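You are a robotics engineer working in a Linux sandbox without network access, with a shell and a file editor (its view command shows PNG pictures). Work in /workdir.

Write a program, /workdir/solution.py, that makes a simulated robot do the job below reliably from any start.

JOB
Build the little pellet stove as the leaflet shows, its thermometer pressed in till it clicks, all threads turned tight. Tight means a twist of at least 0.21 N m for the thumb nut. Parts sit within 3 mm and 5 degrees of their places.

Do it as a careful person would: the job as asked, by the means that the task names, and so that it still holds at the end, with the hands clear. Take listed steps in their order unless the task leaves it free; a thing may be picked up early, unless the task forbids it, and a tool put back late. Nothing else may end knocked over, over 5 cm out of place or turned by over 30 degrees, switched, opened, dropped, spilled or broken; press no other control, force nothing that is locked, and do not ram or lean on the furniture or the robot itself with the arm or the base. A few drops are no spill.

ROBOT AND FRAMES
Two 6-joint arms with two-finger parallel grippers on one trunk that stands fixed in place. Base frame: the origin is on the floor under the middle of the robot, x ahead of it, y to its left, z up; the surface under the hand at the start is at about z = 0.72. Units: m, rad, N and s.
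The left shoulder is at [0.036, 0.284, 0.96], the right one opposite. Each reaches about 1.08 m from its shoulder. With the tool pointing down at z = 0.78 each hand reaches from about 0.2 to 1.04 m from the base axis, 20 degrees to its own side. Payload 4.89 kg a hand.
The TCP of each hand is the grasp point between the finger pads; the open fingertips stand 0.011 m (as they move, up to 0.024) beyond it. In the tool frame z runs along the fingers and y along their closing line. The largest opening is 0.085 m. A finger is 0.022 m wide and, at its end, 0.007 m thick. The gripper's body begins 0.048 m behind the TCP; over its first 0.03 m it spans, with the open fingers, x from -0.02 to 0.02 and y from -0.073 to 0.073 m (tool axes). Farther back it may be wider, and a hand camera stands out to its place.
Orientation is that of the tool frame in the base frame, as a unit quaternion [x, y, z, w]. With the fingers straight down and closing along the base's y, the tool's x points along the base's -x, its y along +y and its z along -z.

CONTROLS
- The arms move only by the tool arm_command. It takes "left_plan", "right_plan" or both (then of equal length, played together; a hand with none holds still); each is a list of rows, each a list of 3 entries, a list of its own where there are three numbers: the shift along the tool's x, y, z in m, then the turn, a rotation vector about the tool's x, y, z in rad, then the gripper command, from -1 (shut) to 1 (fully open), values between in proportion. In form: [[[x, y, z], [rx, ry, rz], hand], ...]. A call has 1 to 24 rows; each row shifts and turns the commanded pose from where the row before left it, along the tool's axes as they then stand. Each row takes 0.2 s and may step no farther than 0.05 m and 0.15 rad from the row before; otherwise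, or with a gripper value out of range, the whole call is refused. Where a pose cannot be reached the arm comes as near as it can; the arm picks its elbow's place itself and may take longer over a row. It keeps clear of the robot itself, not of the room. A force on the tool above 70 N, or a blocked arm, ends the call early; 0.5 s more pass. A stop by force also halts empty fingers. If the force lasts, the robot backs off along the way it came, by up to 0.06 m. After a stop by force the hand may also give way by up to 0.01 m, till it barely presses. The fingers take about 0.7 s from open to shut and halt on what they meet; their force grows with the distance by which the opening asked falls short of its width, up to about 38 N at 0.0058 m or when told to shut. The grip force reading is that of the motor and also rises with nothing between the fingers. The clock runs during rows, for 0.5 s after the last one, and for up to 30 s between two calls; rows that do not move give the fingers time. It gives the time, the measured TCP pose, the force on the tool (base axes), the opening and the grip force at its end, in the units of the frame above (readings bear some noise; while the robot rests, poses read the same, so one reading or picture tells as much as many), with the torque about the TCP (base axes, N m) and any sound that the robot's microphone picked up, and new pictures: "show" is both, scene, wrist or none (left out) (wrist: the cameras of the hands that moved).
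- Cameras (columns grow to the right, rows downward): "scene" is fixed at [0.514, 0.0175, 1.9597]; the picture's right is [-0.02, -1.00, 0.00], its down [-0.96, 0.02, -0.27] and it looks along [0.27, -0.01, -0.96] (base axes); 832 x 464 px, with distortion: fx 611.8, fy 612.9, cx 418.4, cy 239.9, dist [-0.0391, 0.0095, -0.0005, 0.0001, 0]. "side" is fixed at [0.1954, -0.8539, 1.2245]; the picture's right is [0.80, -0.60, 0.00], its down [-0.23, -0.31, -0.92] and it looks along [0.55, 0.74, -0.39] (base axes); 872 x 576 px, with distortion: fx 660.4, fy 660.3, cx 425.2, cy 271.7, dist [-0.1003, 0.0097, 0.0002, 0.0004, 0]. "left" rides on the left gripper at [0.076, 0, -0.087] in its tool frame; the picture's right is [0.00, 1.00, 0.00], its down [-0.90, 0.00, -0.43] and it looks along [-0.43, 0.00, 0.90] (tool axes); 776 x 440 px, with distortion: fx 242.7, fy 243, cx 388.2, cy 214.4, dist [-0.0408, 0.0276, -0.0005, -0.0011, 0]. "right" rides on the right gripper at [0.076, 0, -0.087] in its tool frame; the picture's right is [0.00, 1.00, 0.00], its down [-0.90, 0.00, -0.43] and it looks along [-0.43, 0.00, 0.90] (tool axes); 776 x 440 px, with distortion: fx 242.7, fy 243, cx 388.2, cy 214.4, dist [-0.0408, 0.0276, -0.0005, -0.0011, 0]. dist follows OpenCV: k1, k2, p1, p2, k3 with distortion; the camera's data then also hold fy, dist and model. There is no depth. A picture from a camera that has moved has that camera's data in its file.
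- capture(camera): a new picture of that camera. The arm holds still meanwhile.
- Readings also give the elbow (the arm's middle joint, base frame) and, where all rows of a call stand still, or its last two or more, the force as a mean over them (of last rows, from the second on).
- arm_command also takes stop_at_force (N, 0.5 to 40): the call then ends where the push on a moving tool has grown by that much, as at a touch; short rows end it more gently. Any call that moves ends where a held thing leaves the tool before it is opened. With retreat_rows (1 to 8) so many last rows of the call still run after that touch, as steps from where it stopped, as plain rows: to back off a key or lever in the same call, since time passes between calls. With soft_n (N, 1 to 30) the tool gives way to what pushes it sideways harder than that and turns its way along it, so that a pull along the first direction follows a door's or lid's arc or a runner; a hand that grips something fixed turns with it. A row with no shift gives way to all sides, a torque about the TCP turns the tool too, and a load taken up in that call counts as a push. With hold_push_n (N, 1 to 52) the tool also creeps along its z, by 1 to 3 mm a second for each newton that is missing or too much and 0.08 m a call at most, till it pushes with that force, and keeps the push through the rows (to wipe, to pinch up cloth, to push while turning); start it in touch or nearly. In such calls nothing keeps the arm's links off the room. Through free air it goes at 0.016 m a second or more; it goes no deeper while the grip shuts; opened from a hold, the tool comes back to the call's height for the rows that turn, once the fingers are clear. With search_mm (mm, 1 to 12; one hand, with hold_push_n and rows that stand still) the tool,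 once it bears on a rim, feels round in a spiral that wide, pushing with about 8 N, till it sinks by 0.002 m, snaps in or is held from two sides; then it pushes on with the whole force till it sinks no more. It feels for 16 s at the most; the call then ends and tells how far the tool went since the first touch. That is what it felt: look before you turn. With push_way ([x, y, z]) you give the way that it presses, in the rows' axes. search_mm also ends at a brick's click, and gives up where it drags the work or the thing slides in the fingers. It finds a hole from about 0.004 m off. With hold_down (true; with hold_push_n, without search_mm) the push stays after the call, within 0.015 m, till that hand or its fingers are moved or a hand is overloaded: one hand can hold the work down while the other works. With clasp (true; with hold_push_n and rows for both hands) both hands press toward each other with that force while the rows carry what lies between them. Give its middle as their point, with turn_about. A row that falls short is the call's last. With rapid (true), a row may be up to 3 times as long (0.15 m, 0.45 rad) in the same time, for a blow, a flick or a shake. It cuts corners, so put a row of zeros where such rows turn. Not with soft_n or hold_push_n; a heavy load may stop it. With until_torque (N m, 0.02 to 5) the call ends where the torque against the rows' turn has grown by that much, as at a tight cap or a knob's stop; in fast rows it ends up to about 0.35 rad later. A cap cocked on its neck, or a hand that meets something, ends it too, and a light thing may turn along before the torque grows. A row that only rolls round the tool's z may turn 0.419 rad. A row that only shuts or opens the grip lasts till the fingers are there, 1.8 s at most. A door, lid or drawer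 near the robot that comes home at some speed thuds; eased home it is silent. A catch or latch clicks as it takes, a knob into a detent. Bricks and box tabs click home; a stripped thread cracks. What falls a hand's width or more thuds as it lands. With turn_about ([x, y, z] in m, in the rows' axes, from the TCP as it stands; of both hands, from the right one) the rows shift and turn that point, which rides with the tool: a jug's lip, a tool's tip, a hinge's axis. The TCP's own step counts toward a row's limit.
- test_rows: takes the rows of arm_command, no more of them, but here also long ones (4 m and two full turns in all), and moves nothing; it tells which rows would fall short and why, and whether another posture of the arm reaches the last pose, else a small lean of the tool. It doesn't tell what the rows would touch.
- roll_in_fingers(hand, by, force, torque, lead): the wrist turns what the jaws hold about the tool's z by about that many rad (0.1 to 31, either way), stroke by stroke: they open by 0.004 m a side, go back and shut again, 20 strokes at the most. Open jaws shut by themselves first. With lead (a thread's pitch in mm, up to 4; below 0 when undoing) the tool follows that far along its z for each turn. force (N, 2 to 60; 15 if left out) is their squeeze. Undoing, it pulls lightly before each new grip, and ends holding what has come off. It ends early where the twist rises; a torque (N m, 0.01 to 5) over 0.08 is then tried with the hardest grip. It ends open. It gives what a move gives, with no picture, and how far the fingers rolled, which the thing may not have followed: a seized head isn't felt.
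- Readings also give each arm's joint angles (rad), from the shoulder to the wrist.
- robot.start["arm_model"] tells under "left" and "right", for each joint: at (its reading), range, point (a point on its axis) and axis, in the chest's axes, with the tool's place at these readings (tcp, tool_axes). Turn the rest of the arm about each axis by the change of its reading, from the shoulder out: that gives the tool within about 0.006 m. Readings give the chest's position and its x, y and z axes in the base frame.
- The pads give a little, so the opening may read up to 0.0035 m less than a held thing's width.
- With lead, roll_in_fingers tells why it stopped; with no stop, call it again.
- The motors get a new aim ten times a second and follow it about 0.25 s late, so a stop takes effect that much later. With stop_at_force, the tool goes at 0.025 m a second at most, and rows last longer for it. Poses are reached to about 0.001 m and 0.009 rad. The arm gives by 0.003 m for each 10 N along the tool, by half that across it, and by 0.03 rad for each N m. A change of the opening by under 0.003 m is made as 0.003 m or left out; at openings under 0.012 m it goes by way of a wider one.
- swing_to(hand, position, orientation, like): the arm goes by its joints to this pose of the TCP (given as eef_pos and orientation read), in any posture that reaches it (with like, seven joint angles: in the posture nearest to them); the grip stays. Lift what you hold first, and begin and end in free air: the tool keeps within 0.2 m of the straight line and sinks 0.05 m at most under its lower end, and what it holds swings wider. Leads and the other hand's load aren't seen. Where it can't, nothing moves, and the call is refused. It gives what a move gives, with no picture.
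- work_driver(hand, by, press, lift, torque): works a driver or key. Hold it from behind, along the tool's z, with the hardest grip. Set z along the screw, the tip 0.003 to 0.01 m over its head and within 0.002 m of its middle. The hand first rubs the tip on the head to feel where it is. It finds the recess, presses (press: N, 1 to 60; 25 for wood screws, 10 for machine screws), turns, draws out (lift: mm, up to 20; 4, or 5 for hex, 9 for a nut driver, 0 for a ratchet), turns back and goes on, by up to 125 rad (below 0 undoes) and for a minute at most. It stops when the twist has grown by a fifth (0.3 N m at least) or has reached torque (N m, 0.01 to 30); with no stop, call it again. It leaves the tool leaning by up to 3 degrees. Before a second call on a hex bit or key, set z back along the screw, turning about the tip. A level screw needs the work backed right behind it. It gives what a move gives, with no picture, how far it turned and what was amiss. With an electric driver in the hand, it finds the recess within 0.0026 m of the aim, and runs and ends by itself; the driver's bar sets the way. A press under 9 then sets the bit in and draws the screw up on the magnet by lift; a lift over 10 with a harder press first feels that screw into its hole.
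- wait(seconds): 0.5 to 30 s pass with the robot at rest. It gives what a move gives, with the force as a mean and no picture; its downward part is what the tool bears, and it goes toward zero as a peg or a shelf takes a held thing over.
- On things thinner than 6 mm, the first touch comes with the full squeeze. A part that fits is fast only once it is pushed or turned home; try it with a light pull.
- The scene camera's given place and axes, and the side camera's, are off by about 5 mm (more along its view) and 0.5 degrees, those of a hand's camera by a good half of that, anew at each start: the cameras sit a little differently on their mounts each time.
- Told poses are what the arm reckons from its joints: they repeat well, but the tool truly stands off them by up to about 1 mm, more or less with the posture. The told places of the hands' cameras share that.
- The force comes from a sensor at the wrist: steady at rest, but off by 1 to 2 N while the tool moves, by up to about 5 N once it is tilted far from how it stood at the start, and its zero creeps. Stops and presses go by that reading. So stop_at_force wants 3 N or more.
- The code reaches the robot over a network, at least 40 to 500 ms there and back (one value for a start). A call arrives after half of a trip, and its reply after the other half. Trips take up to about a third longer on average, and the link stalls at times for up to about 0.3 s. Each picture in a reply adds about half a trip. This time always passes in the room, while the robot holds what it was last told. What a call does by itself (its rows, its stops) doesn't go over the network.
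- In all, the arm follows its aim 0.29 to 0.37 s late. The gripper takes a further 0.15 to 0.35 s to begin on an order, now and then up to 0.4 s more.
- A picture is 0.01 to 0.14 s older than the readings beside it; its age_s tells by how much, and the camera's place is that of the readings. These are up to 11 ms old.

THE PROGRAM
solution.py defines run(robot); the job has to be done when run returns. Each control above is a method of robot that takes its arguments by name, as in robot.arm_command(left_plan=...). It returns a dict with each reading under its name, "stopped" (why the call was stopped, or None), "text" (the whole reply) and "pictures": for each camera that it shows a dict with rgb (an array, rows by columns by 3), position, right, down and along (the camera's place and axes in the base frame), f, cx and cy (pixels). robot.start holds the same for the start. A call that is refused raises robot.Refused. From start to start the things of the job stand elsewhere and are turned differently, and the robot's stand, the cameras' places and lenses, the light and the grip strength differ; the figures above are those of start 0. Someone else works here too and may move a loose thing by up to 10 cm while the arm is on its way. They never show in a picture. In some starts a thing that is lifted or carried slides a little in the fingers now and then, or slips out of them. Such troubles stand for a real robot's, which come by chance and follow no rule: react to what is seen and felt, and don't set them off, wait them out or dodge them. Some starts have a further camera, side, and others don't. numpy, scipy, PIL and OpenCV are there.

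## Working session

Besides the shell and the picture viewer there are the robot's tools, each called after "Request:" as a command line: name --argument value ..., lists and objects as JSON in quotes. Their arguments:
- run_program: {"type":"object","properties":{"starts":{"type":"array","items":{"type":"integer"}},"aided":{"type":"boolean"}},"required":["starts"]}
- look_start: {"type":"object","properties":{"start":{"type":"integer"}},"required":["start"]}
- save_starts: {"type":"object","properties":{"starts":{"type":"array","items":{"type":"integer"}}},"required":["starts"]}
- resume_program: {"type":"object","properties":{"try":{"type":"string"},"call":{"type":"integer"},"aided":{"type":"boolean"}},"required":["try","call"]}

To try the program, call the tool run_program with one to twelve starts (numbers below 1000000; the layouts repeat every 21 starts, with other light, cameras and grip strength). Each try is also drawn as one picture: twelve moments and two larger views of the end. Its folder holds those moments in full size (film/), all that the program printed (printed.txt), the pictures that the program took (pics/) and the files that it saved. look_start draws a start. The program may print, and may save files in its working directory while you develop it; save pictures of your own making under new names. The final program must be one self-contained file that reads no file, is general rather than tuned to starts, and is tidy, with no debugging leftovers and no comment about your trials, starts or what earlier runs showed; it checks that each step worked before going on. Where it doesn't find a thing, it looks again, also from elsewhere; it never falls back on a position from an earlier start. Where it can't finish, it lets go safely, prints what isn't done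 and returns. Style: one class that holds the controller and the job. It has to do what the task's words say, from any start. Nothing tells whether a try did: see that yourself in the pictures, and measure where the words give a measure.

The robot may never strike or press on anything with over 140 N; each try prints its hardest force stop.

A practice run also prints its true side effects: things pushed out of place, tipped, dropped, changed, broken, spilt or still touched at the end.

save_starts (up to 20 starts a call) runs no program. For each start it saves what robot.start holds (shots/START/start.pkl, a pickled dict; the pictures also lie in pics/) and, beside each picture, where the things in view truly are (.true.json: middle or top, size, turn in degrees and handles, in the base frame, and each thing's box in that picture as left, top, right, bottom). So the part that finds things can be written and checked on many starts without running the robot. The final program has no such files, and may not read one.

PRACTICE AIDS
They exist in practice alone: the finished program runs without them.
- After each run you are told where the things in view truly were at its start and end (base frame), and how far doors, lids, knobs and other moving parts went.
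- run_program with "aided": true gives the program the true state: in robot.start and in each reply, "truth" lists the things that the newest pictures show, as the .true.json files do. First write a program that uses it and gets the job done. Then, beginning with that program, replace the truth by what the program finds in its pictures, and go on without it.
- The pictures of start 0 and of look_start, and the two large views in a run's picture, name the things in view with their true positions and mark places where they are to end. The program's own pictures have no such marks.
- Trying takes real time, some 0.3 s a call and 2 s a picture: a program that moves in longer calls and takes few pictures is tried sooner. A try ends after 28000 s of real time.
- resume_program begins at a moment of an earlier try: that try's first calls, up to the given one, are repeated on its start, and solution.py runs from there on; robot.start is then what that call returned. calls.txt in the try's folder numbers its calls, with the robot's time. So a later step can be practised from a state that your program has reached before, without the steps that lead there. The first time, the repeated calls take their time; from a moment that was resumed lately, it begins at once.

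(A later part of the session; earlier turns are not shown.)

```bash
cd /workdir && wc -l src/*.py && cat src/g_seat.py
```

```text
   235 src/a_geometry.py
   104 src/b_models.py
   207 src/c_arm.py
    55 src/c_steps.py
   296 src/c_vision.py
   202 src/d_control.py
   247 src/e_find.py
   396 src/f_job.py
   398 src/g_seat.py
    43 src/z_dev.py
  2183 total
    # ------------------------------------------------------------ the steps

    def host_of(self, step):
        """What the step's part goes on: the stove as far as it is built, or the thermometer's stand."""
        return self.named('stand')[0] if step.on == 'stand' else self.base

    def seat_of(self, step):
        return self.host_of(step).pose @ step.place

    def over_seat(self, step, height):
        """The tool's pose that has the load this high over its seat."""
        return self.seat_of(step) @ frame(Z * height) @ self.turn @ inverse(self.in_hand)

    def misfit(self, step, pose):
        """How far a pose is from the step's seat: the shift and the angle."""
        seat = self.seat_of(step)
        angle = (np.arccos(min(1.0, pose[:3, 2] @ seat[:3, 2])) if step.name in ROUND
                 else min(angle_between(pose, each) for each in self.alike(step.name, seat)))
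        return carry(inverse(seat), pose[:3, 3]), angle

    def goals_of(self, step):
        """The poses in which the step's part may be let go. On the hood, the thermometer's dial is to face the front."""
        seat = shifted(self.seat_of(step), Z * step.drop)
        return [seat] if (step.name, step.on) == ('thermometer', 'hood') else self.alike(step.name, seat)

    def measure(self, step, views):
        """Brings the host's pose up to date by the very part that the step's part sits on. Tells how well that shows."""
        host = self.host_of(step)
        shape, pose = SHAPES[step.on], host.pose @ PLACES[step.on]
        others = self.scenery(host) + [(SHAPES[s.name], self.seat_of(s)) for s in self.done if s.name != step.on]
        if max(visible_edges(view, shape, pose, others).part for view in views) < 0.1:
            return 1.0
        found, share = fit(views, shape, pose, (0.001, 0.001, 0, 0, 0, 0.005 * (step.on not in ROUND)), others)
        LOG('  parent', step.on, round(share, 2), POSE(inverse(pose) @ found)) #D
        if share > 0.35:
            host.pose = found @ inverse(PLACES[step.on])
        return share

    def fetch(self, step):
        """Takes a part for the step, by way of a handier spot if need be. One that has dropped into its seat is left there."""
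        def errand(pose):
            return FALLEN_FRONT if step.name == 'front' and has_fallen(pose) else step

        def make_plan(thing):
            if has_fallen(thing.pose) and step.on != 'stand' and step.name not in PLATE_PLACES:
                return None
            return self.plan(thing, self.goals_of(errand(thing.pose)), most_lean=step.most_lean, above=step.above)

        def effort(thing):
            if not thing.known or thing.pose[2, 3] > TABLE + 0.02 or has_fallen(thing.pose):
                return -9
            plan = make_plan(thing)
            return plan.grasp.cost + 3 * lean_of(plan.grasp.pose) - plan.opening if plan else 9

        def is_handy(pose):
            most_lean = 0.9 if has_fallen(pose) and step.name in ('front', 'thermometer') else HANDY_LEAN
            return all(self.plan(thing, self.goals_of(errand(pose)), shifted(pose, X * spare), min(step.most_lean, most_lean), step.above)
                       for spare in (0, 0.008))

        loose = self.named(step.name)
        thing = min(loose, key=effort) if len(loose) > 1 else loose[0]
        for _ in range(6):
            if lost := not thing.known:
                self.search(thing)
            shift, angle = self.misfit(step, thing.pose)
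            if (lost or step.name == 'nut') and size(shift[:2]) < 0.003 and shift[2] < step.short - step.drop + 0.003 and angle < 0.07:
                return thing
            if step.name in BULKY and not overlap(*(footprint(t.shape, [t.pose], 0) for t in (thing, self.base))) and (
                    plan := make_plan(thing)):
                self.measure(step, [self.find_base([plan.hand])])
            if plan := self.take(thing, partial(make_plan, thing)):
                self.errand = errand(thing.pose)
                self.turn = frame(turn=Z * yaw_of(inverse(self.seat_of(step)) @ plan.goal))
                self.lift(LIFT if on_table(thing.shape, thing.pose) or has_fallen(thing.pose) else step.above)
                return thing
            (self.park if step.on == 'stand' else self.make_handy)(thing, is_handy)
        raise RuntimeError(f'the {step.name} can not be brought to its place')

    def height_over(self, step):
        return self.misfit(step, self.load.pose)[0][2]

    def lower(self, step, force):
        """Lowers the load till it is in place or bears with this force."""
        beyond = -step.drop if step.drop else 0.003 + 0.0003 * force - step.short
        self.move(shifted(self.tool, -Z * (self.height_over(step) + beyond)), 0.0015, stop_at_force=force)
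        LOG('  lowered', 'F', self.force, 'M', self.moment, self.misfit(step, self.load.pose)[0] * 1e3) #D

    def push_down(self, force, **options):
        self.stand(hold_push_n=force, push_way=(-Z @ self.tool[:3, :3]).tolist(), **options)

    def approach(self, step):
        """Carries the load over its seat, following the host if it has been moved."""
        for _ in range(3):
            seat = self.seat_of(step)
            self.travel(self.over_seat(step, step.above))
            view = self.look()
            self.check_hold(view)
            if step.name in BULKY or (self.measure(step, [view]) > 0.2 and apart(seat, self.seat_of(step)) < 0.003):
                return
            if not self.find_near(self.host_of(step), view):
                break
        raise RuntimeError(f'the {step.on} does not show where it should be')

    def feel(self):
        """Gives a function that tells how the force, and the moment about a point over the load, change from now on."""
        self.nudge()
        force, moment = self.force, self.moment
        lever = self.tool[:3, 3] - (*self.load.pose[:2, 3], self.tool[2, 3] + SENSOR_BACK)
        return lambda: (self.force - force, self.moment - moment + np.cross(lever, self.force - force))

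    def probe(self, step, depth, offsets):
        """Feels the load down by this depth, a millimetre at a time. Where it bears on a rim, it tries the next offset (mm)."""
        untried = list(np.array(offsets) @ self.seat_of(step)[:3, :2].T)
        here, change, level = np.zeros(3), self.feel(), self.height_over(step) - depth
        self.nudge(-Z * 2 * MM)
        for _ in range(100):
            force, moment = change()
            away = np.cross(moment, Z) / max(0.1, size(moment))
            LOG('    probe', here, self.misfit(step, self.load.pose)[0] * 1e3, force, np.cross(Z, moment)) #D
            if force[2] < 1.5 and size(moment) < 0.1:
                if self.height_over(step) < level:
                    return
                self.nudge(-Z * MM)
            elif force @ away < -0.3 - max(0, force[2]) / 2:
                self.nudge(-0.6 * MM * away - 0.4 * MM * Z * (self.height_over(step) > level))
            elif untried:
                rim = unit(np.cross(Z, moment) - force * (1, 1, 0) * (self.tool[2, 3] + SENSOR_BACK - self.load.pose[2, 3]))
                there = untried.pop(np.argmin([size(o) + 0.5 * size(o - here) + 0.8 * (o - here) @ rim for o in untried]))
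                self.nudge(Z * (1.5 + 0.3 * force[2].clip(1, 8)) * MM, (there - here) * MM)
                here = there
            else:
                return

    def slot_in(self, step):
        """Leads a plate into its slot by one corner, so that only one measure at a time has to be felt out."""
        def slanted(end):
            corner = frame(Y * end * self.load.shape.high[1])
            over = frame((0, -0.005 * end, step.depth + 0.007)) @ corner @ frame(turn=X * -SLANT * end) @ inverse(corner)
            return self.seat_of(step) @ over @ self.turn

        def ease(end):
            tool = slanted(end) @ inverse(self.in_hand)
            arm = posture(self.hand, tool)
            gap = self.clearance(self.hand, [tool], self.width, without=[self.load])
            return arm.elbow + 100 * min(0.005, gap) + 3 * end * carry(inverse(self.seat_of(step)), tool[:3, 3])[1] if arm else -9

        end = max((1, -1), key=ease)
        self.settle(slanted(end))
        self.probe(step, 0.012, [(side * x, 0) for x in (0.7, 1.4, 2.1, 2.8, 3.5) for side in (1, -1)])
        way, change = self.seat_of(step)[:3, 1] * end, self.feel()
        for _ in range(10):
            self.nudge(way * MM)
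            LOG('    slide', self.misfit(step, self.load.pose)[0] * 1e3, *change()) #D
            if change()[1] @ np.cross(Z, way) > 0.25:
                break
        self.nudge(way * -0.7 * MM)
        self.move(shifted(self.tool, -0.007 * self.load.pose[:3, 2]), CREEPING, stop_at_force=5)
        LOG('    sunk', self.misfit(step, self.load.pose)[0] * 1e3, *change()) #D
        corner = carry(self.load.pose, Y * end * self.turn[1, 1] * self.load.shape.high[1])
        self.move(frame(corner, self.seat_of(step)[:3, 0] * SLANT * end) @ frame(-corner) @ self.tool, CREEPING, stop_at_force=5)
        LOG('    levelled', self.misfit(step, self.load.pose)[0] * 1e3, *change()) #D

    def rub_in(self, step):
        """Lets the load bear lightly and rubs it to and fro, lane by lane, till it has sunk past its rims."""
        along, aside = self.seat_of(step)[:3, :2].T * MM
        change = self.feel()
        for lane in (0, 0, 1, -2, 3, -4, 5, -6, 3):
            while change()[0][2] < 2.5:
                if self.height_over(step) < step.narrows:
                    return
                self.nudge(-Z * MM)
                LOG('    probe', np.array([0, lane, 0]), self.misfit(step, self.load.pose)[0] * 1e3, change()[0], np.cross(Z, change()[1])) #D
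            self.nudge(aside * lane, *[along] * 3, *[-along] * 6, *[along] * 3)
            LOG('  rubbed', lane, self.misfit(step, self.load.pose)[0] * 1e3, *change()) #D

    def set_snug(self, step):
        """Slides the load over to the side that it is to rest against."""
        way, change = self.seat_of(step)[:3, :3] @ step.snug, self.feel()
        for _ in range(4):
            self.nudge(way * MM)
            LOG('    snug', self.misfit(step, self.load.pose)[0] * 1e3, *change()) #D
            if change()[1] @ np.cross(Z, way) > 0.07:
                break

    def insert(self, step):
        """Brings the load to its seat by sight and into it by feel."""
        for _ in range(3):
            self.move(self.over_seat(step, step.depth + 0.008), 0.005, stop_at_force=6)
            view = self.look()
            self.check_hold(view)
            if step.name not in BULKY:
                self.measure(step, [view])
            self.settle(self.over_seat(step, step.depth + 0.006) @ self.in_hand)
            offsets = [offset for offset in product(range(-3, 4), repeat=2) if 0 < size(offset) <= 3.2]
            if step.name == 'guard':
                self.slot_in(step)
            elif step.name == 'hood':
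                self.probe(step, 0.0095, offsets)
                self.rub_in(step)
            elif step.name not in ROUND:
                self.probe(step, self.height_over(step) - step.narrows, offsets)
            if step.snug.any() and self.height_over(step) < step.depth - 0.002:
                self.move(shifted(self.tool, Z * min(0, step.short + 0.002 - self.height_over(step))), 0.0015, stop_at_force=4)
                self.set_snug(step)
            for force in (4, step.push):
                self.lower(step, force)
                if step.name in ROUND and self.height_over(step) > max(step.depth - 0.003, step.short + 0.002):
                    self.push_down(step.push, search_mm=3)
                    LOG('  searched', 'F', self.force, self.misfit(step, self.load.pose)[0] * 1e3) #D
                if self.height_over(step) < step.short + 0.002:
                    break
            self.check_hold(self.look(), enough=0.5)
            shift, angle = self.misfit(step, self.load.pose)
            LOG('  before release', shift * 1e3, round(np.degrees(angle), 1)) #D
            if size(shift[:2]) < 0.0045 and shift[2] < step.short + (0.002 if step.drop else 0.003) and angle < 0.07:
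                return
            self.move(shifted(self.tool, Z * (step.depth + 0.008 - shift[2])), 0.003)
        raise RuntimeError(f'the {step.name} does not go into its place')

    def screw_down(self, step, nut):
        """Turns the nut down its stud till it is tight."""
        if not self.load and not self.take(nut, lambda: self.plan(nut, [nut.pose], most_lean=0.0, above=0.0)):
            raise RuntimeError('the nut is out of reach on its stud')
        self.load = None
        for _ in range(5):
            self.note(self.robot.roll_in_fingers(hand=self.hand, by=31, force=15, torque=NUT_TORQUE, lead=NUT_PITCH))
            nut.pose = self.tool @ self.in_hand
            LOG('  rolled', self.reply['fingers rolled'], self.misfit(step, nut.pose)[0] * 1e3) #D
            tight = 'rose to the torque' in self.reply['text']
            if tight or self.misfit(step, nut.pose)[0][2] < -0.004:
                break
        self.release(self.held_width + RELEASE)
        self.back_off()
        nut.pose, nut.known = self.seat_of(step), tight
        if not tight:
            raise RuntimeError('the nut does not come tight on the hood')

    def click_home(self, step, thermometer):
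        """Presses the thermometer in with the shut fingertips, ever harder, till it clicks."""
        dial = carry(self.seat_of(step), Z * thermometer.shape.high[2])
        pose = self.bring_fingertips(frame(dial + Z * 0.025, Z * heading) @ frame(turn=Y * lean) @ DOWN @ frame(Z * -fingertip(0.0))
                                     for lean in (0, 0.15, 0.3) for heading in np.arange(12) * np.pi / 6)
        self.move(shifted(pose, Z * -0.025), 0.0015, stop_at_force=4)
        clicked = False
        for force in (15, 25, 35, 44, 52):
            self.push_down(force, rows=8)
            height = carry(self.tool, Z * fingertip(0.0))[2] - dial[2]
            LOG('  pressed', force, round(height * 1e3, 1), self.force, [l for l in self.reply['text'].splitlines() if 'heard' in l]) #D
            clicked = any(sound in self.reply['text'] for sound in ('snap', 'click')) or height < 0.001
            if clicked:
                break
        self.move(shifted(self.tool, Z * 0.03), 0.005)
        self.back_off()
        self.set_fingers(WIDEST)
        if not clicked:
            raise RuntimeError('the thermometer does not click home')
        thermometer.pose = self.seat_of(step)

    def check_seat(self, thing, step):
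        """Looks from two sides whether the part sits in its place. If so, it counts as part of the stove from now on."""
        views = [self.look()]
        views += self.look_across(self.tool)
        self.measure(step, views)
        seat, others, turns = self.seat_of(step), self.scenery(thing), step.name not in ROUND
        start = min(self.alike(step.name, seat), key=partial(angle_between, thing.pose))
        sway = 0.04 if step.name in PLATE_PLACES else 0.002
        _, in_place = fit(views, thing.shape, start, (0.0007, 0.0007, 0.0003, 0.002, sway, 0.005 * turns), others, (4, 2, 1.5))
        pose, share = fit(views, thing.shape, start, (0.004, 0.004, 0.005, 0.08, 0.08, 0.04 * turns), others, (14, 8, 4, 2.5, 1.5))
        shift, angle = self.misfit(step, pose)
        LOG('  seat', step.name, round(in_place, 2), round(share, 2), shift * 1e3, round(np.degrees(angle), 1), TRUE(step.name, pose)) #D
        astray = share > in_place + 0.1 and (size(shift[:2]) > 0.0035 or shift[2] > 0.003)
        if astray or max(in_place, share) < 0.35:
            thing.pose, thing.known = pose, share > 0.4
            raise RuntimeError(f'the {step.name} does not sit right')
        self.things = [t for t in self.things if t is not thing]
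        self.done.append(step)
        self.base.shape = model(self.base.shape.solids + [moved(s, step.place[:3, 3]) for s in thing.shape.solids], 5)

    def bring(self, step):
        """Puts a part where the step says, and gives it. A nut stays in the fingers."""
        thing = self.load or self.fetch(step)
        if self.load:
            self.approach(self.errand)
            self.insert(self.errand)
        if self.load and step.name != 'nut':
            self.release(self.held_width + RELEASE)
            thing.pose = shifted(thing.pose, Z * -self.errand.drop)
            self.back_off()
        return thing

    def stow(self, thermometer):
        """Puts the thermometer into its stand, since it would topple on the bare table."""
        if size(self.misfit(STOW_THERMOMETER, thermometer.pose)[0]) < 0.005:
            raise RuntimeError('the thermometer is out of reach in its stand')
        self.persist(self.bring, STOW_THERMOMETER)
        thermometer.known = self.find_near(thermometer, self.look())

    def sway_of_guard(self):
        """Looks from the front how far the guard's top edge stands behind the middle of its slot."""
        step, shape = STEPS[GUARD_STEP], SHAPES['guard']
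        self.measure(step, [view := self.find_base(reaches=(0.22, 0.27, 0.33))])
        others = [(SHAPES['base'], self.base.pose)] + [(SHAPES[s.name], self.seat_of(s)) for s in self.done if s is not step]
        pose, share = fit([view], shape, self.seat_of(step), (0.0005, 0.001, 0.0003, 0, 0.06, 0.003), others, (9, 5, 2.5, 1.5))
        LOG('  sway', round(share, 2), carry(inverse(self.seat_of(step)) @ pose, Z * shape.high[2]) * 1e3, TRUE('guard', pose)) #D
        if share < 0.4:
            raise RuntimeError('the guard does not show in its slot')
        return carry(inverse(self.seat_of(step)) @ pose, Z * shape.high[2])[0]

    def right_guard(self):
        """The guard's slot lets it lean too far, so the shut fingertips nudge its top edge till it stands upright."""
        aim, last_side = 0.0, 0
        for nudges_left in range(5, -1, -1):
            sway = self.sway_of_guard()
            if abs(sway) < (0.0016 if nudges_left > 3 else 0.0026):
                return
            if not nudges_left:
                raise RuntimeError('the guard keeps leaning')
            side, seat = np.sign(sway), self.seat_of(STEPS[GUARD_STEP])
            aim -= 0.0012 * side * (side == last_side)
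            touch = frame((0.011 * -side, 0, 0.004 * (1 + side) - fingertip(0.0)))
            tips = [seat @ frame((aim + 0.0004 * side, 0, 0.049 + 0.003 * side), Y * -lean) @ DOWN @ touch for lean in (0.15, 0.3, 0.45, 0.6)]
            aside, last_side = 0.011 * side * seat[:3, 0], side
            start = self.bring_fingertips(shifted(pose, aside + 0.025 * Z) for pose in tips)
            if not self.move(shifted(start, -0.025 * Z), 0.005, stop_at_force=4):
                self.move(shifted(start, -0.025 * Z - aside), 0.0007, stop_at_force=4)
            self.move(shifted(self.tool, 0.5 * aside), CREEPING)
            self.move(start, 0.005)
            self.back_off()

    def install(self, step):
        thing = self.bring(step)
        if step.name == 'nut':
            self.screw_down(step, thing)
        elif step.name == 'thermometer':
            self.click_home(step, thing)
        self.check_seat(thing, step)

    # ------------------------------------------------------------ the whole job

    def recover(self, step=None):
        """Gets the hand clear after a setback and sets down its load, unless that can't stand and its step is to be tried again."""
        thing = self.load
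        if not thing:
            self.set_fingers(max(self.width, self.opening[self.hand]))
        elif thing is self.base:
            self.release(self.held_width + 0.02)
            self.back_off()
        else:
            self.lift()
            if not (step and self.errand and step.on == self.errand.on and thing.name in ('thermometer', *PLATE_PLACES)):
                spots = (spot for rest in STAGES[thing.name] for spot in islice(self.free_spots(thing, rest, [self.hand]), 300))
                poses = (pose for spot in spots for pose in self.alike(thing.name, spot)
                         if tilt_of(pose @ inverse(self.in_hand) @ DOWN) < STEEPEST
                         and self.clearance(self.hand, [pose @ inverse(self.in_hand)], self.width + 0.012, without=[thing]) > 0.001)
                goal = next(poses, None)
                if goal is None:
                    raise RuntimeError(f'there is no room to set the {thing.name} down')
                self.put_down(goal)

    def persist(self, action, *arguments):
        """Tries an action up to five times, and gets clear after each setback."""
        for attempts_left in range(4, -1, -1):
            try:
                if attempts_left < 4:
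                    self.recover(*arguments)
                return action(*arguments)
            except (RuntimeError, self.robot.Refused) as setback:
                LOG('SETBACK', setback); SAVE(self, 'setback') #D
                if not attempts_left:
                    raise
                print(f'{setback}; trying again')

    def work(self):
        try:
            self.persist(self.survey)
            SAVE(self, 'survey') #D
            self.persist(self.draw_near)
            SAVE(self, 'near') #D
            for step in STEPS[len(self.done):]:
                if step is STEPS[HOOD_STEP]:
                    self.persist(self.push_back)
                    self.persist(self.right_guard)
                    SAVE(self, 'righted') #D
                self.persist(self.install, step)
                SAVE(self, f'step {len(self.done) - 1} {step.name}') #D
            LOG('tilts', [(t['name'], t['tilt']) for t in DEV.truth if t['tilt']]) #D
            print('The stove is built.')
        except (RuntimeError, self.robot.Refused) as failure:
            print(f'Stopped because {failure}. Not done: {", ".join(step.name for step in STEPS[len(self.done):])}.')
        for action in (self.recover, self.push_back, self.rest):
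            try:
                action()
            except (RuntimeError, self.robot.Refused) as failure:
                print(f'While getting clear: {failure}.')


def run(robot):
    StoveBuilder(robot).work()
```

```bash
cd /workdir && cat src/f_job.py
```

```text
    # ------------------------------------------------------------ planning

    def opening_for(self, hand, thing, pose, grasp, margins=(0.03, 0.018, 0.01), room=0.002):
        """The widest of these openings with which the hand comes clear to a grasp of the thing at this pose, and shuts."""
        tool, room = pose @ grasp.pose, min(room, grasp.room)
        way = [tool, tool @ frame(Z * -0.02), tool @ frame(Z * -0.04), backed_off(hand, tool), shifted(tool, Z * LIFT)]
        gap = partial(self.clearance, hand, without=[thing])
        for opening in np.minimum(WIDEST, grasp.width + np.array((0.015,) if grasp.skew else margins)):
            if gap(way, opening) > room and all(gap([tool], width) > room / 2 for width in np.arange(grasp.width, opening, 0.008)):
                return opening
        return None

    def pickings(self, thing, pose, goals, most_lean=STEEPEST):
        """The ways (hand, grasp, goals) to take a thing at this pose and tip it as the goals lie, the easiest first."""
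        options, goals = grasps(thing.name, bool(has_fallen(pose))), np.array(goals)
        tools = pose @ np.array([grasp.pose for grasp in options])
        slopes = -np.array([grasp.held[:3, 2] for grasp in options]) @ goals[:, 2, :3].T
        leans = np.arccos(np.clip([-tools[:, 2, 2], slopes.max(1)], -1, 1))
        crowding = np.zeros(len(options))
        for (shape, place), side in product(self.scenery(thing), (1, -1)):
            if apart(place, pose) < 0.1 + size(shape.high):
                fingers = tools @ np.array([(0, side * (grasp.width / 2 + 0.015), 0.018, 1) for grasp in options])[..., None]
                crowding += 15 * (0.025 - distance(shape, carry(inverse(place), fingers[:, :3, 0]))).clip(0, 0.02)
        ways = [(options[k].cost + 3 * leans[:, k].max() + crowding[k] + arm.strain + 0.3 * bearing(hand, pose[:3, 3])[1], hand, k)
                for hand, k in product(SIDES, np.flatnonzero(leans.max(0) < most_lean + 0.09)) if (arm := posture(hand, tools[k]))]
        for _, hand, k in sorted(ways):
            arm = arm_balls(hand, tools[k])
            if np.min(distance(thing.shape, carry(inverse(pose), arm[:, :3])) - arm[:, 3]) > 0.003:
                yield hand, options[k], goals[slopes[k] > slopes[k].max() - 0.005]

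    def plan(self, thing, goals, pose=None, most_lean=STEEPEST, above=0.04, look_ahead=False):
        """A hand, a grasp and one of the goals, such that the thing can be taken and put there; None if there is none."""
        pose, most_strain = thing.pose if pose is None else pose, 0.4 if most_lean else 0.55
        for hand, grasp, fitting in self.pickings(thing, pose, goals, most_lean):
            arms = [(posture(hand, shifted(goal @ grasp.held, Z * above)), goal) for goal in fitting]
            ends = [goal for arm, goal in sorted((a for a in arms if a[0] and a[0].strain < most_strain), key=lambda a: a[0].strain)]
            opening = ends and self.opening_for(hand, thing, pose, grasp)
            holding = Record(pose=grasp.held, width=grasp.width, room=grasp.room, skew=0)
            for goal in ends if opening else ():
                if ((look_ahead or self.opening_for(hand, thing, goal, holding, (RELEASE,), 0.0005))
                        and any(True for _ in windings(hand, pose @ grasp.held, goal @ grasp.held))):
                    return Record(hand=hand, grasp=grasp, opening=opening, goal=goal)
        return None

    def takers(self, thing, pose, rest):
        """The hands that can take the thing at this pose in such a way that it may be set down as rest says."""
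        hands = set()
        for hand, grasp, _ in islice(self.pickings(thing, pose, self.alike(thing.name, rest)), 400):
            if hand not in hands and self.opening_for(hand, thing, pose, grasp):
                hands.add(hand)
                yield hand

    @staticmethod
    def alike(name, pose):
        """The poses in which the part looks just as in this one."""
        sides = LIKE_SIDES.get(name, 1)
        return [pose @ frame(turn=Z * 2 * np.pi * k / sides) for k in range(sides)]

    # ------------------------------------------------------------ handling

    def take(self, thing, make_plan):
        """Grips a thing as make_plan says, following it if it has been moved. Gives the plan; None if there is none."""
        self.errand, balked = None, 0
        for _ in range(8):
            if not thing.known:
                self.search(thing)
            plan, expected = make_plan(), thing.pose
            if not plan:
                return None
            LOG('take', thing.name, plan.hand, 'lean', round(np.degrees(lean_of(thing.pose @ plan.grasp.pose))), 'skew', round(np.degrees(plan.grasp.skew)), 'width', plan.grasp.width, 'open', round(plan.opening, 3)) #D
            self.use(plan.hand)
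            self.opening[self.hand] = plan.opening
            before = backed_off(self.hand, thing.pose @ plan.grasp.pose)
            tricky = thing.name in ('guard', 'nut') or has_fallen(thing.pose) or lean_of(before) > 0.5
            views = self.look_across(before) if tricky else []
            self.travel(before)
            views.append(self.look())
            if not self.find_near(thing, views[-1]):
                thing.known = False
                continue
            if len(views) > 1:
                pose, sureness = self.rate(thing, views, thing.pose)
                LOG('  both', round(sureness, 2), POSE(pose), TRUE(thing.name, pose)) #D
                thing.pose = pose if sureness > 0.45 else thing.pose
            if (apart(thing.pose, expected) < 0.012 and angle_between(thing.pose, expected) < 0.12
                    and self.opening_for(self.hand, thing, thing.pose, plan.grasp, [plan.opening - plan.grasp.width], 0.001)):
                if self.close_on(thing, plan.grasp, balked < 2):
                    return plan
                balked += 1
                thing.known = balked % 3 > 0
        raise RuntimeError(f'the {thing.name} could not be gripped')

    def is_between_fingers(self, thing):
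        pose, share = fit([self.look()], thing.shape, thing.pose, (0.01, 0.01, 0.001, 0, 0, 0.03), self.scenery(thing),
                          (10, 5, 2.5, 1.5))
        LOG('  last look', round(share, 2), POSE(inverse(thing.pose) @ pose)) #D
        return share > 0.33 and apart(pose, thing.pose) < 0.004

    def close_on(self, thing, grasp, look_first):
        """Goes in to the grasp and closes the fingers with their full force. If the thing isn't there, backs out again."""
        opening, tool = self.opening[self.hand], thing.pose @ grasp.pose
        self.move(tool @ frame(Z * -0.04))
        if not self.move(tool, 0.005, stop_at_force=8) and (not look_first or self.is_between_fingers(thing)):
            self.set_fingers(grasp.width - 0.007 if grasp.width > 0.02 else 0.0)
            slide = carry(inverse(self.tool), tool[:3, 3]) * (1, 0, 1)
            if grasp.skew:
                LOG('  jammed', self.width, self.force) #D
                self.move(shifted(self.tool, Z * 0.1 * grasp.skew), 0.004)
            LOG('  width', self.width, POSE(inverse(tool) @ self.tool)) #D
            if abs(self.width - grasp.width) < 0.0028:
                self.load, self.in_hand, self.held_width = thing, frame(slide) @ inverse(grasp.held), self.width
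                thing.taken_at = thing.pose
                return True
            self.set_fingers(opening)
        LOG('  backing out', self.reply['stopped']) #D
        self.move(backed_off(self.hand, tool))
        return False

    def lift(self, height=LIFT):
        in_slot = self.load.name in PLATE_PLACES and tilt_of(self.load.pose) < 0.2
        self.move(shifted(self.tool, (self.load.pose[:3, 2] if in_slot else Z) * height), 0.006)

    def check_hold(self, view, enough=0.3):
        """Finds how the load truly sits between the fingers: about as it did before, unless it has clearly slid."""
        load, others, pivot = self.load, self.scenery(self.load), self.tool @ frame(Z * (fingertip(self.width) - 0.008))
        fits = [fit([view], load.shape, load.pose, (shift, 0.0004, shift, 0.002, turn, 0.002), others, reaches, pivot=pivot)
                for shift, turn, reaches in ((0.0006, 0.004, (3, 2, 1.5)), (0.004, 0.06, (9, 5, 3, 2, 1.5)))]
        pose, share = fits[fits[1][1] > fits[0][1] + 0.05]
        LOG('  hold', *(f'{s:.2f} ' + POSE(inverse(pivot) @ p @ inverse(load.pose) @ pivot) for p, s in fits), 'F', self.force) #D
        if share > enough:
            turned = read_needle(view, pose) if load.name == 'thermometer' else pose
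            load.pose = turned if angle_between(turned, pose) < 0.3 else pose
            self.in_hand = inverse(self.tool) @ load.pose

    def back_off(self):
        self.move(backed_off(self.hand, self.tool))

    def bring_fingertips(self, poses):
        """Brings a shut hand to the first of these poses that one reaches with ease, and gives that pose."""
        for pose in poses:
            for hand in self.hands_for(pose[:3, 3]):
                if (arm := posture(hand, pose)) and arm.strain < 0.12 and self.clearance(hand, [pose], 0.0) > 0.004:
                    self.use(hand)
                    self.set_fingers(0.0)
                    self.travel(pose)
                    return pose
        raise RuntimeError('no hand gets its fingertips there')

    def put_down(self, goal):
        """Sets the load down. Unless it then stands upright, it has to be found anew."""
        thing = self.load
        self.travel(shifted(goal, Z * 0.03) @ inverse(self.in_hand))
        self.check_hold(self.look())
        self.move(shifted(goal, Z * 0.004) @ inverse(self.in_hand), 0.005, stop_at_force=6)
        self.move(shifted(goal, Z * -0.004) @ inverse(self.in_hand), CREEPING, stop_at_force=4)
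        self.release(self.held_width + 0.012)
        thing.pose = thing.taken_at = goal
        self.back_off()
        thing.known = not has_fallen(goal) and self.find_near(thing, self.look())

    def free_spots(self, thing, rest, hands, keep_clear=()):
        """Poses for a thing that lies as rest says on the bare table, off the other things and the lanes in keep_clear.

        Near and roomy ones come first. A part that has fallen is also brought well within reach of these hands.
        """
        def radius(spot):
            return min(bearing(hand, spot)[1] for hand in hands)

        def remoteness(option):
            spot, margin = option
            return size(spot - thing.pose[:3, 3]) + 3 * fallen * max(0, radius(spot) - 0.62) + 0.015 / margin

        fallen = has_fallen(thing.pose)
        pitch, border, margins = (0.04, 0.07, (0.06, 0.035, 0.018)) if fallen else (0.02, 0.04, (0.035, 0.018))
        spots = carry(self.table, [(x, y, 0) for x in np.arange(-0.36, 0.2, pitch) for y in np.arange(-0.56, 0.57, pitch)])
        turns = np.radians([0, 30, -30, 60, -60, 90, -90, 120, -120, 150, -150, 180]) + yaw_of(thing.pose)
        outlines = [(turn, footprint(thing.shape, [flat(0, 0, turn) @ rest], 0))
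                    for turn in turns[:1 if thing.name in ROUND and not has_fallen(rest) else None]]
        taken = {margin: [footprint(shape, [pose], margin) for shape, pose in self.scenery(thing)]
                 + [footprint(shape, poses, margin + 0.01) for shape, poses in keep_clear] for margin in margins}
        options = product([spot for spot in spots if radius(spot) < 1.0], margins)
        for (spot, margin), (turn, outline) in product(sorted(options, key=remoteness), outlines):
            own = outline + spot[:2].astype(np.float32)
            corners = carry(inverse(self.table), np.insert(own[:, 0], 2, TABLE, 1))[:, :2]
            if np.all(abs(corners) < np.subtract(TABLE_HALF, border)) and not any(overlap(own, other) for other in taken[margin]):
                yield flat(*spot[:2], turn) @ rest

    def transfer(self, thing, make_plan):
        plan = self.take(thing, make_plan)
        if not plan:
            raise RuntimeError(f'the {thing.name} is out of reach')
        LOG('park', thing.name, POSE(plan.goal), 'tilt', round(np.degrees(tilt_of(plan.goal))), 'lean', round(np.degrees(lean_of(plan.goal @ plan.grasp.held)))) #D
        self.lift()
        self.put_down(plan.goal)

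    def park(self, thing, is_handy, keep_clear=()):
        """Moves a part to a free spot from which it can be fitted, or at least a stage toward that."""
        def can_reach_stage(pose, rest):
            spots = [flat(*middle_of(thing.shape, pose)[:2], turn) @ rest for turn in np.arange(8) * np.pi / 4]
            goals = [goal for spot in spots[:8 if has_fallen(rest) else 1] for goal in self.alike(thing.name, spot)]
            return any(self.takers(thing, pose, rest)) and self.plan(thing, goals, pose)

        def leads_on(better, pose):
            tips_over = better and all(abs(tilt_of(pose) - tilt_of(fall)) > 0.01 for fall in FALLS[thing.name])
            return tips_over or is_handy(pose) or any(can_reach_stage(pose, rest) for rest in better)

        def way_left(pose):
            """Grows with the distance from the nearer arm, and as the hood turns its back on that arm."""
            heading, radius = min((bearing(hand, pose[:3, 3]) for hand in SIDES), key=lambda way: way[1])
            return radius + 0.1 * (thing.name == 'hood') * angle_between(pose, frame(turn=Z * heading))

        def goals():
            stages = STAGES[thing.name] if has_fallen(thing.pose) else STAGES[thing.name][:1]
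            for stage, rest in enumerate(stages):
                if hands := list(self.takers(thing, thing.pose, rest)):
                    spots = list(islice(self.free_spots(thing, rest, hands, keep_clear), 200 if has_fallen(rest) else 1500))
                    yield from islice(filter(partial(leads_on, stages[:stage]), spots), 20 if has_fallen(thing.pose) else 300)
                    if not has_fallen(thing.pose):
                        yield from sorted((pose for pose in spots if way_left(pose) < way_left(thing.pose) - 0.04), key=way_left)

        self.make_room(thing)
        self.transfer(thing, lambda: next(filter(None, (self.plan(thing, self.alike(thing.name, pose)) for pose in goals())), None))

    def make_room(self, thing):
        """If the hands can't get at a part, moves the neighbour that is in their way."""
        def plan_with(pose):
            before, other.pose = other.pose, pose
            plan, other.pose = self.plan(thing, [thing.pose], look_ahead=True), before
            return plan

        if self.plan(thing, [thing.pose], look_ahead=True):
            return
        others = [t for t in self.things if t.name in STAGES and t is not thing and t.known and on_table(t.shape, t.pose)]
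        for other in sorted(others, key=lambda other: apart(other.pose, thing.pose))[:3]:
            if (plan := plan_with(frame(-Z))) and self.plan(other, [other.pose], look_ahead=True):
                way = [thing.pose @ plan.grasp.pose @ frame(Z * -back) for back in (0, 2 * BACK)]
                self.make_handy(other, lambda pose: plan_with(pose) and self.is_handy(other, pose), [(gripper(WIDEST), way)])
                return

    def make_handy(self, thing, is_handy, keep_clear=()):
        """Brings a part where it can be taken for its step. Thermometer and guard don't stand on the bare table."""
        if thing.name == 'thermometer':
            self.stow(thing)
        elif thing.name != 'guard':
            self.park(thing, is_handy, keep_clear)
        elif has_fallen(thing.pose):
            self.transfer(thing, lambda: self.plan(thing, [self.base.pose @ GUARD_PROP]))
        else:
            self.draw_rack(thing, is_handy)

    def draw_rack(self, guard, is_handy):
        """Grips the guard askew, as the arm is too short to grip it squarely, and draws its rack a little nearer by it."""
        rack = self.named('rack')[0]

        def make_plan():
            way = unit((shoulder(self.hands_for(guard.pose[:3, 3])[0]) - guard.pose[:3, 3]) * (1, 1, 0))
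            moves = product(np.arange(0.015, 0.041, 0.005), np.radians([0, 10, -10, 20, -20]))
            for length, turn in sorted(moves, key=lambda move: move[0] + 0.05 * abs(move[1])):
                motion = frame(rack.pose[:3, 3] + way * length, Z * turn) @ frame(-rack.pose[:3, 3])
                plan = is_handy(shifted(motion @ guard.pose, way * -0.005))
                for skew in np.radians([3, -3, 6, -6, 9, -9, 12, -12, 15, -15]) if plan else ():
                    askew = plan.grasp.pose @ frame(turn=X * skew)
                    grasp = Record(**{**vars(plan.grasp), 'pose': askew, 'held': askew})
                    opening = self.opening_for(plan.hand, guard, guard.pose, grasp, (0.018,))
                    if opening:
                        LOG('  draw rack', length, turn, skew) #D
                        return Record(hand=plan.hand, grasp=grasp, opening=opening, motion=motion,
                                      end=motion @ guard.pose @ plan.grasp.pose)
            return None

        plan = self.take(guard, make_plan)
        if not plan:
            raise RuntimeError('the guard is out of reach')
        before = self.load.pose
        self.move(plan.end, 0.002)
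        self.release(plan.opening)
        guard.pose = before
        for thing in self.things:
            if thing is rack or (thing.name in PLATE_PLACES and not on_table(thing.shape, thing.pose)):
                thing.pose = plan.motion @ thing.pose
        self.back_off()

    # ------------------------------------------------------------ the base

    def is_handy(self, thing, pose):
        """Whether a part at this pose can easily be brought to a seat of its kind when its turn comes."""
        return any(self.plan(thing, self.alike(step.name, self.places[k >= HOOD_STEP] @ step.place), pose,
                             min(step.most_lean, HANDY_LEAN), look_ahead=True)
                   for k, step in enumerate(STEPS) if step.name == thing.name and k >= len(self.done))

    def awkwardness(self, step, base_pose):
        """A cost that grows with how far a hand has to lean to reach the seat, and if that hand can't fetch the part."""
        top = base_pose @ step.place @ frame(Z * (step.above + SHAPES[step.name].high[2]))
        costs, off_centre = [1.0], -0.05 * Y * (step.name == 'guard')
        for hand, lean in product(SIDES, np.radians([0, 7.5, 15, 22.5, 30])):
            axis = X if step.name == 'guard' else np.append(direction(bearing(hand, top[:3, 3])[0] - yaw_of(top) - np.pi / 2), 0)
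            arms = (posture(hand, top @ frame(off_centre * side, axis * lean * side) @ DOWN) for side in (1, -1))
            fetches = all(bearing(hand, thing.pose[:3, 3])[1] < 1.08 for thing in self.named(step.name))
            cost = 0.2 * lean ** 2 + (0 if fetches else 1 if step.name == 'guard' else 0.06)
            if cost < min(costs) and lean <= step.most_lean:
                costs += [cost + 4 * (step.name == 'nut') * max(0, 0.5 - arm.elbow) ** 2 for arm in arms if arm and arm.elbow > 0.3]
        return min(costs)

    def blockers(self, lane):
        """The things that are too near to a base that slides through these poses, and what it costs to move them."""
        back, found, cost = inverse(np.array(lane)), [], 0.0
        for thing in self.things:
            fixed = thing.name in ('stand', 'rack', 'hood') or not on_table(thing.shape, thing.pose)
            margin = 0.008 if fixed else 0.012 if thing.name in ('brick', 'grate') else 0.025
            if thing is not self.base and min(apart(pose, thing.pose) for pose in lane) < 0.22 + size(thing.shape.high):
                points = carry(thing.pose, thing.shape.points[::3])
                local = (points @ back[:, :3, :3].transpose(0, 2, 1) + back[:, None, :3, 3]).reshape(-1, 3)
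                hemmed_in = thing.name == 'brick' and np.any(np.all(abs((back @ thing.pose)[:, :2, 3]) < (0.212, 0.135), 1))
                if hemmed_in or distance(BASE_SHADOW, local).min() < margin:
                    found.append(thing)
                    cost += 9 if fixed else 0.2 if thing.name == 'thermometer' else 0.06
        return found, cost

    def work_place(self):
        """The best places for the base: the first one, to which it is drawn, and the last one, near to where it stood.

        The guard topples in its slot when the base slides, so the base is in its last place before the hood goes on.
        """
        def strain(pose, steps):
            return sum(self.awkwardness(step, pose) for step in steps)

        ends = [self.home @ frame(np.append((0.002 - STRAY) * direction(angle), 0), Z * turn)
                for angle, turn in product(np.radians(np.arange(-30, 31, 10)), np.radians(np.arange(-18, 19, 3)))]
        end = min(ends, key=lambda end: strain(end, STEPS[HOOD_STEP:]) + self.blockers([end])[1] + 0.1 * angle_between(end, self.home))
        drags = product((0, -0.06, 0.06), np.radians(np.arange(-30, 31, 15)), np.arange(0.011, 0.2, 0.01))
        best = Record(cost=np.inf)
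        for offset, angle, length in sorted([(0, 0, 0), *drags], key=lambda drag: drag[2]):
            first = dragged(self.base.pose, offset, angle, length)
            last = first if apart(first, self.home) < STRAY else end
            lane = line(self.base.pose, first) + line(first, last)
            blockers, cost = self.blockers(lane) if length else ([], 0.0)
            way = carry(inverse(first), last[:3, 3])
            cost += 0.3 * length + 0.1 * angle_between(first, self.home) + 9 * (angle_between(first, self.home) > SWING)
            cost += 0 if last is first else 0.15 + 9 * (way[0] < 0.03 or abs(pushing_offset(first, last)) > 0.05)
            for k, step in list(enumerate(STEPS))[GUARD_STEP:]:
                cost += self.awkwardness(step, first if k < HOOD_STEP else last) if cost < best.cost else 0
            if cost < best.cost:
                best = Record(cost=cost, first=first, last=last, lane=lane, offset=offset, blockers=blockers)
        LOG('work place', round(best.cost, 2), POSE(inverse(self.home) @ best.first), POSE(inverse(self.home) @ best.last), best.offset, [t.name for t in best.blockers]) #D
        return best

    def draw_near(self):
        """Draws the base toward the robot if the hands would else have to lean too far."""
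        def make_plan():
            plan = self.plan(self.base, [place.first @ aside], self.base.pose @ aside, 0.3, look_ahead=True)
            if plan:
                plan.grasp = Record(**{**vars(plan.grasp), 'pose': aside @ plan.grasp.pose, 'held': aside @ plan.grasp.held})
            return plan

        place = self.work_place()
        self.places, aside = (place.first, place.last), frame(Y * place.offset)
        if apart(place.first, self.base.pose) < 0.005:
            return
        for thing in place.blockers:
            self.make_handy(thing, partial(self.is_handy, thing), [(self.base.shape, place.lane)])
        plan = self.take(self.base, make_plan)
        if not plan:
            raise RuntimeError('the base is out of reach')
        self.move(place.first @ inverse(self.in_hand), 0.004)
        LOG('  dragged', self.force, self.moment, self.reply['stopped']) #D
        self.release(plan.opening)
        self.base.pose = ground_of(self.base.pose)
        self.back_off()
        self.find_base()
        LOG('  now', POSE(inverse(self.home) @ self.base.pose), POSE(inverse(place.first) @ self.base.pose)) #D
        if apart(self.base.pose, place.lane[0]) > 0.06:
            self.calibrate()

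    def push_back(self):
        """Pushes the base back near to where it stood, with the shut fingers on the front edge of its plate."""
        for _ in range(7):
            if self.home is None or apart(self.base.pose, self.home) < STRAY + 0.003:
                return
            start = self.base.pose
            goal = self.places[1] if apart(start, self.places[1]) > 0.015 else shifted(start, 0.012 * start[:3, 0])
            offset = np.clip(pushing_offset(start, goal), -0.07, 0.07)
            stop = between(start, goal, 1 / np.ceil(apart(start, goal) / 0.045))
            stroke = start[:3, :3] @ (((inverse(start) @ stop - np.eye(4))[:3] @ (-0.147, offset, 0, 1)) * (1, 1.3, 0) + 0.008 * X)
            tips = [frame((-0.147, offset, 0.0235), Y * -lean) @ DOWN @ frame((0.011, 0, -fingertip(0.0))) for lean in (0.6, 0.4, 0.25)]
            ahead = start[:3, 0]
            touch = shifted(self.bring_fingertips(shifted(start @ pose, 0.015 * Z - 0.012 * ahead) for pose in tips), 0.012 * ahead - 0.015 * Z)
            self.move(shifted(touch, -0.012 * ahead), 0.005, stop_at_force=8)
            self.move(touch, 0.004)
            self.move(shifted(touch, stroke), 0.004)
            LOG('  pushed', offset, self.force, self.reply['stopped']) #D
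            self.base.pose = stop
            self.move(shifted(self.tool, -0.016 * ahead), 0.005)
            self.back_off()
            self.find_base()
            LOG('back', POSE(inverse(self.home) @ self.base.pose), POSE(inverse(stop) @ self.base.pose)) #D
        raise RuntimeError('the base does not go back to its place')
```

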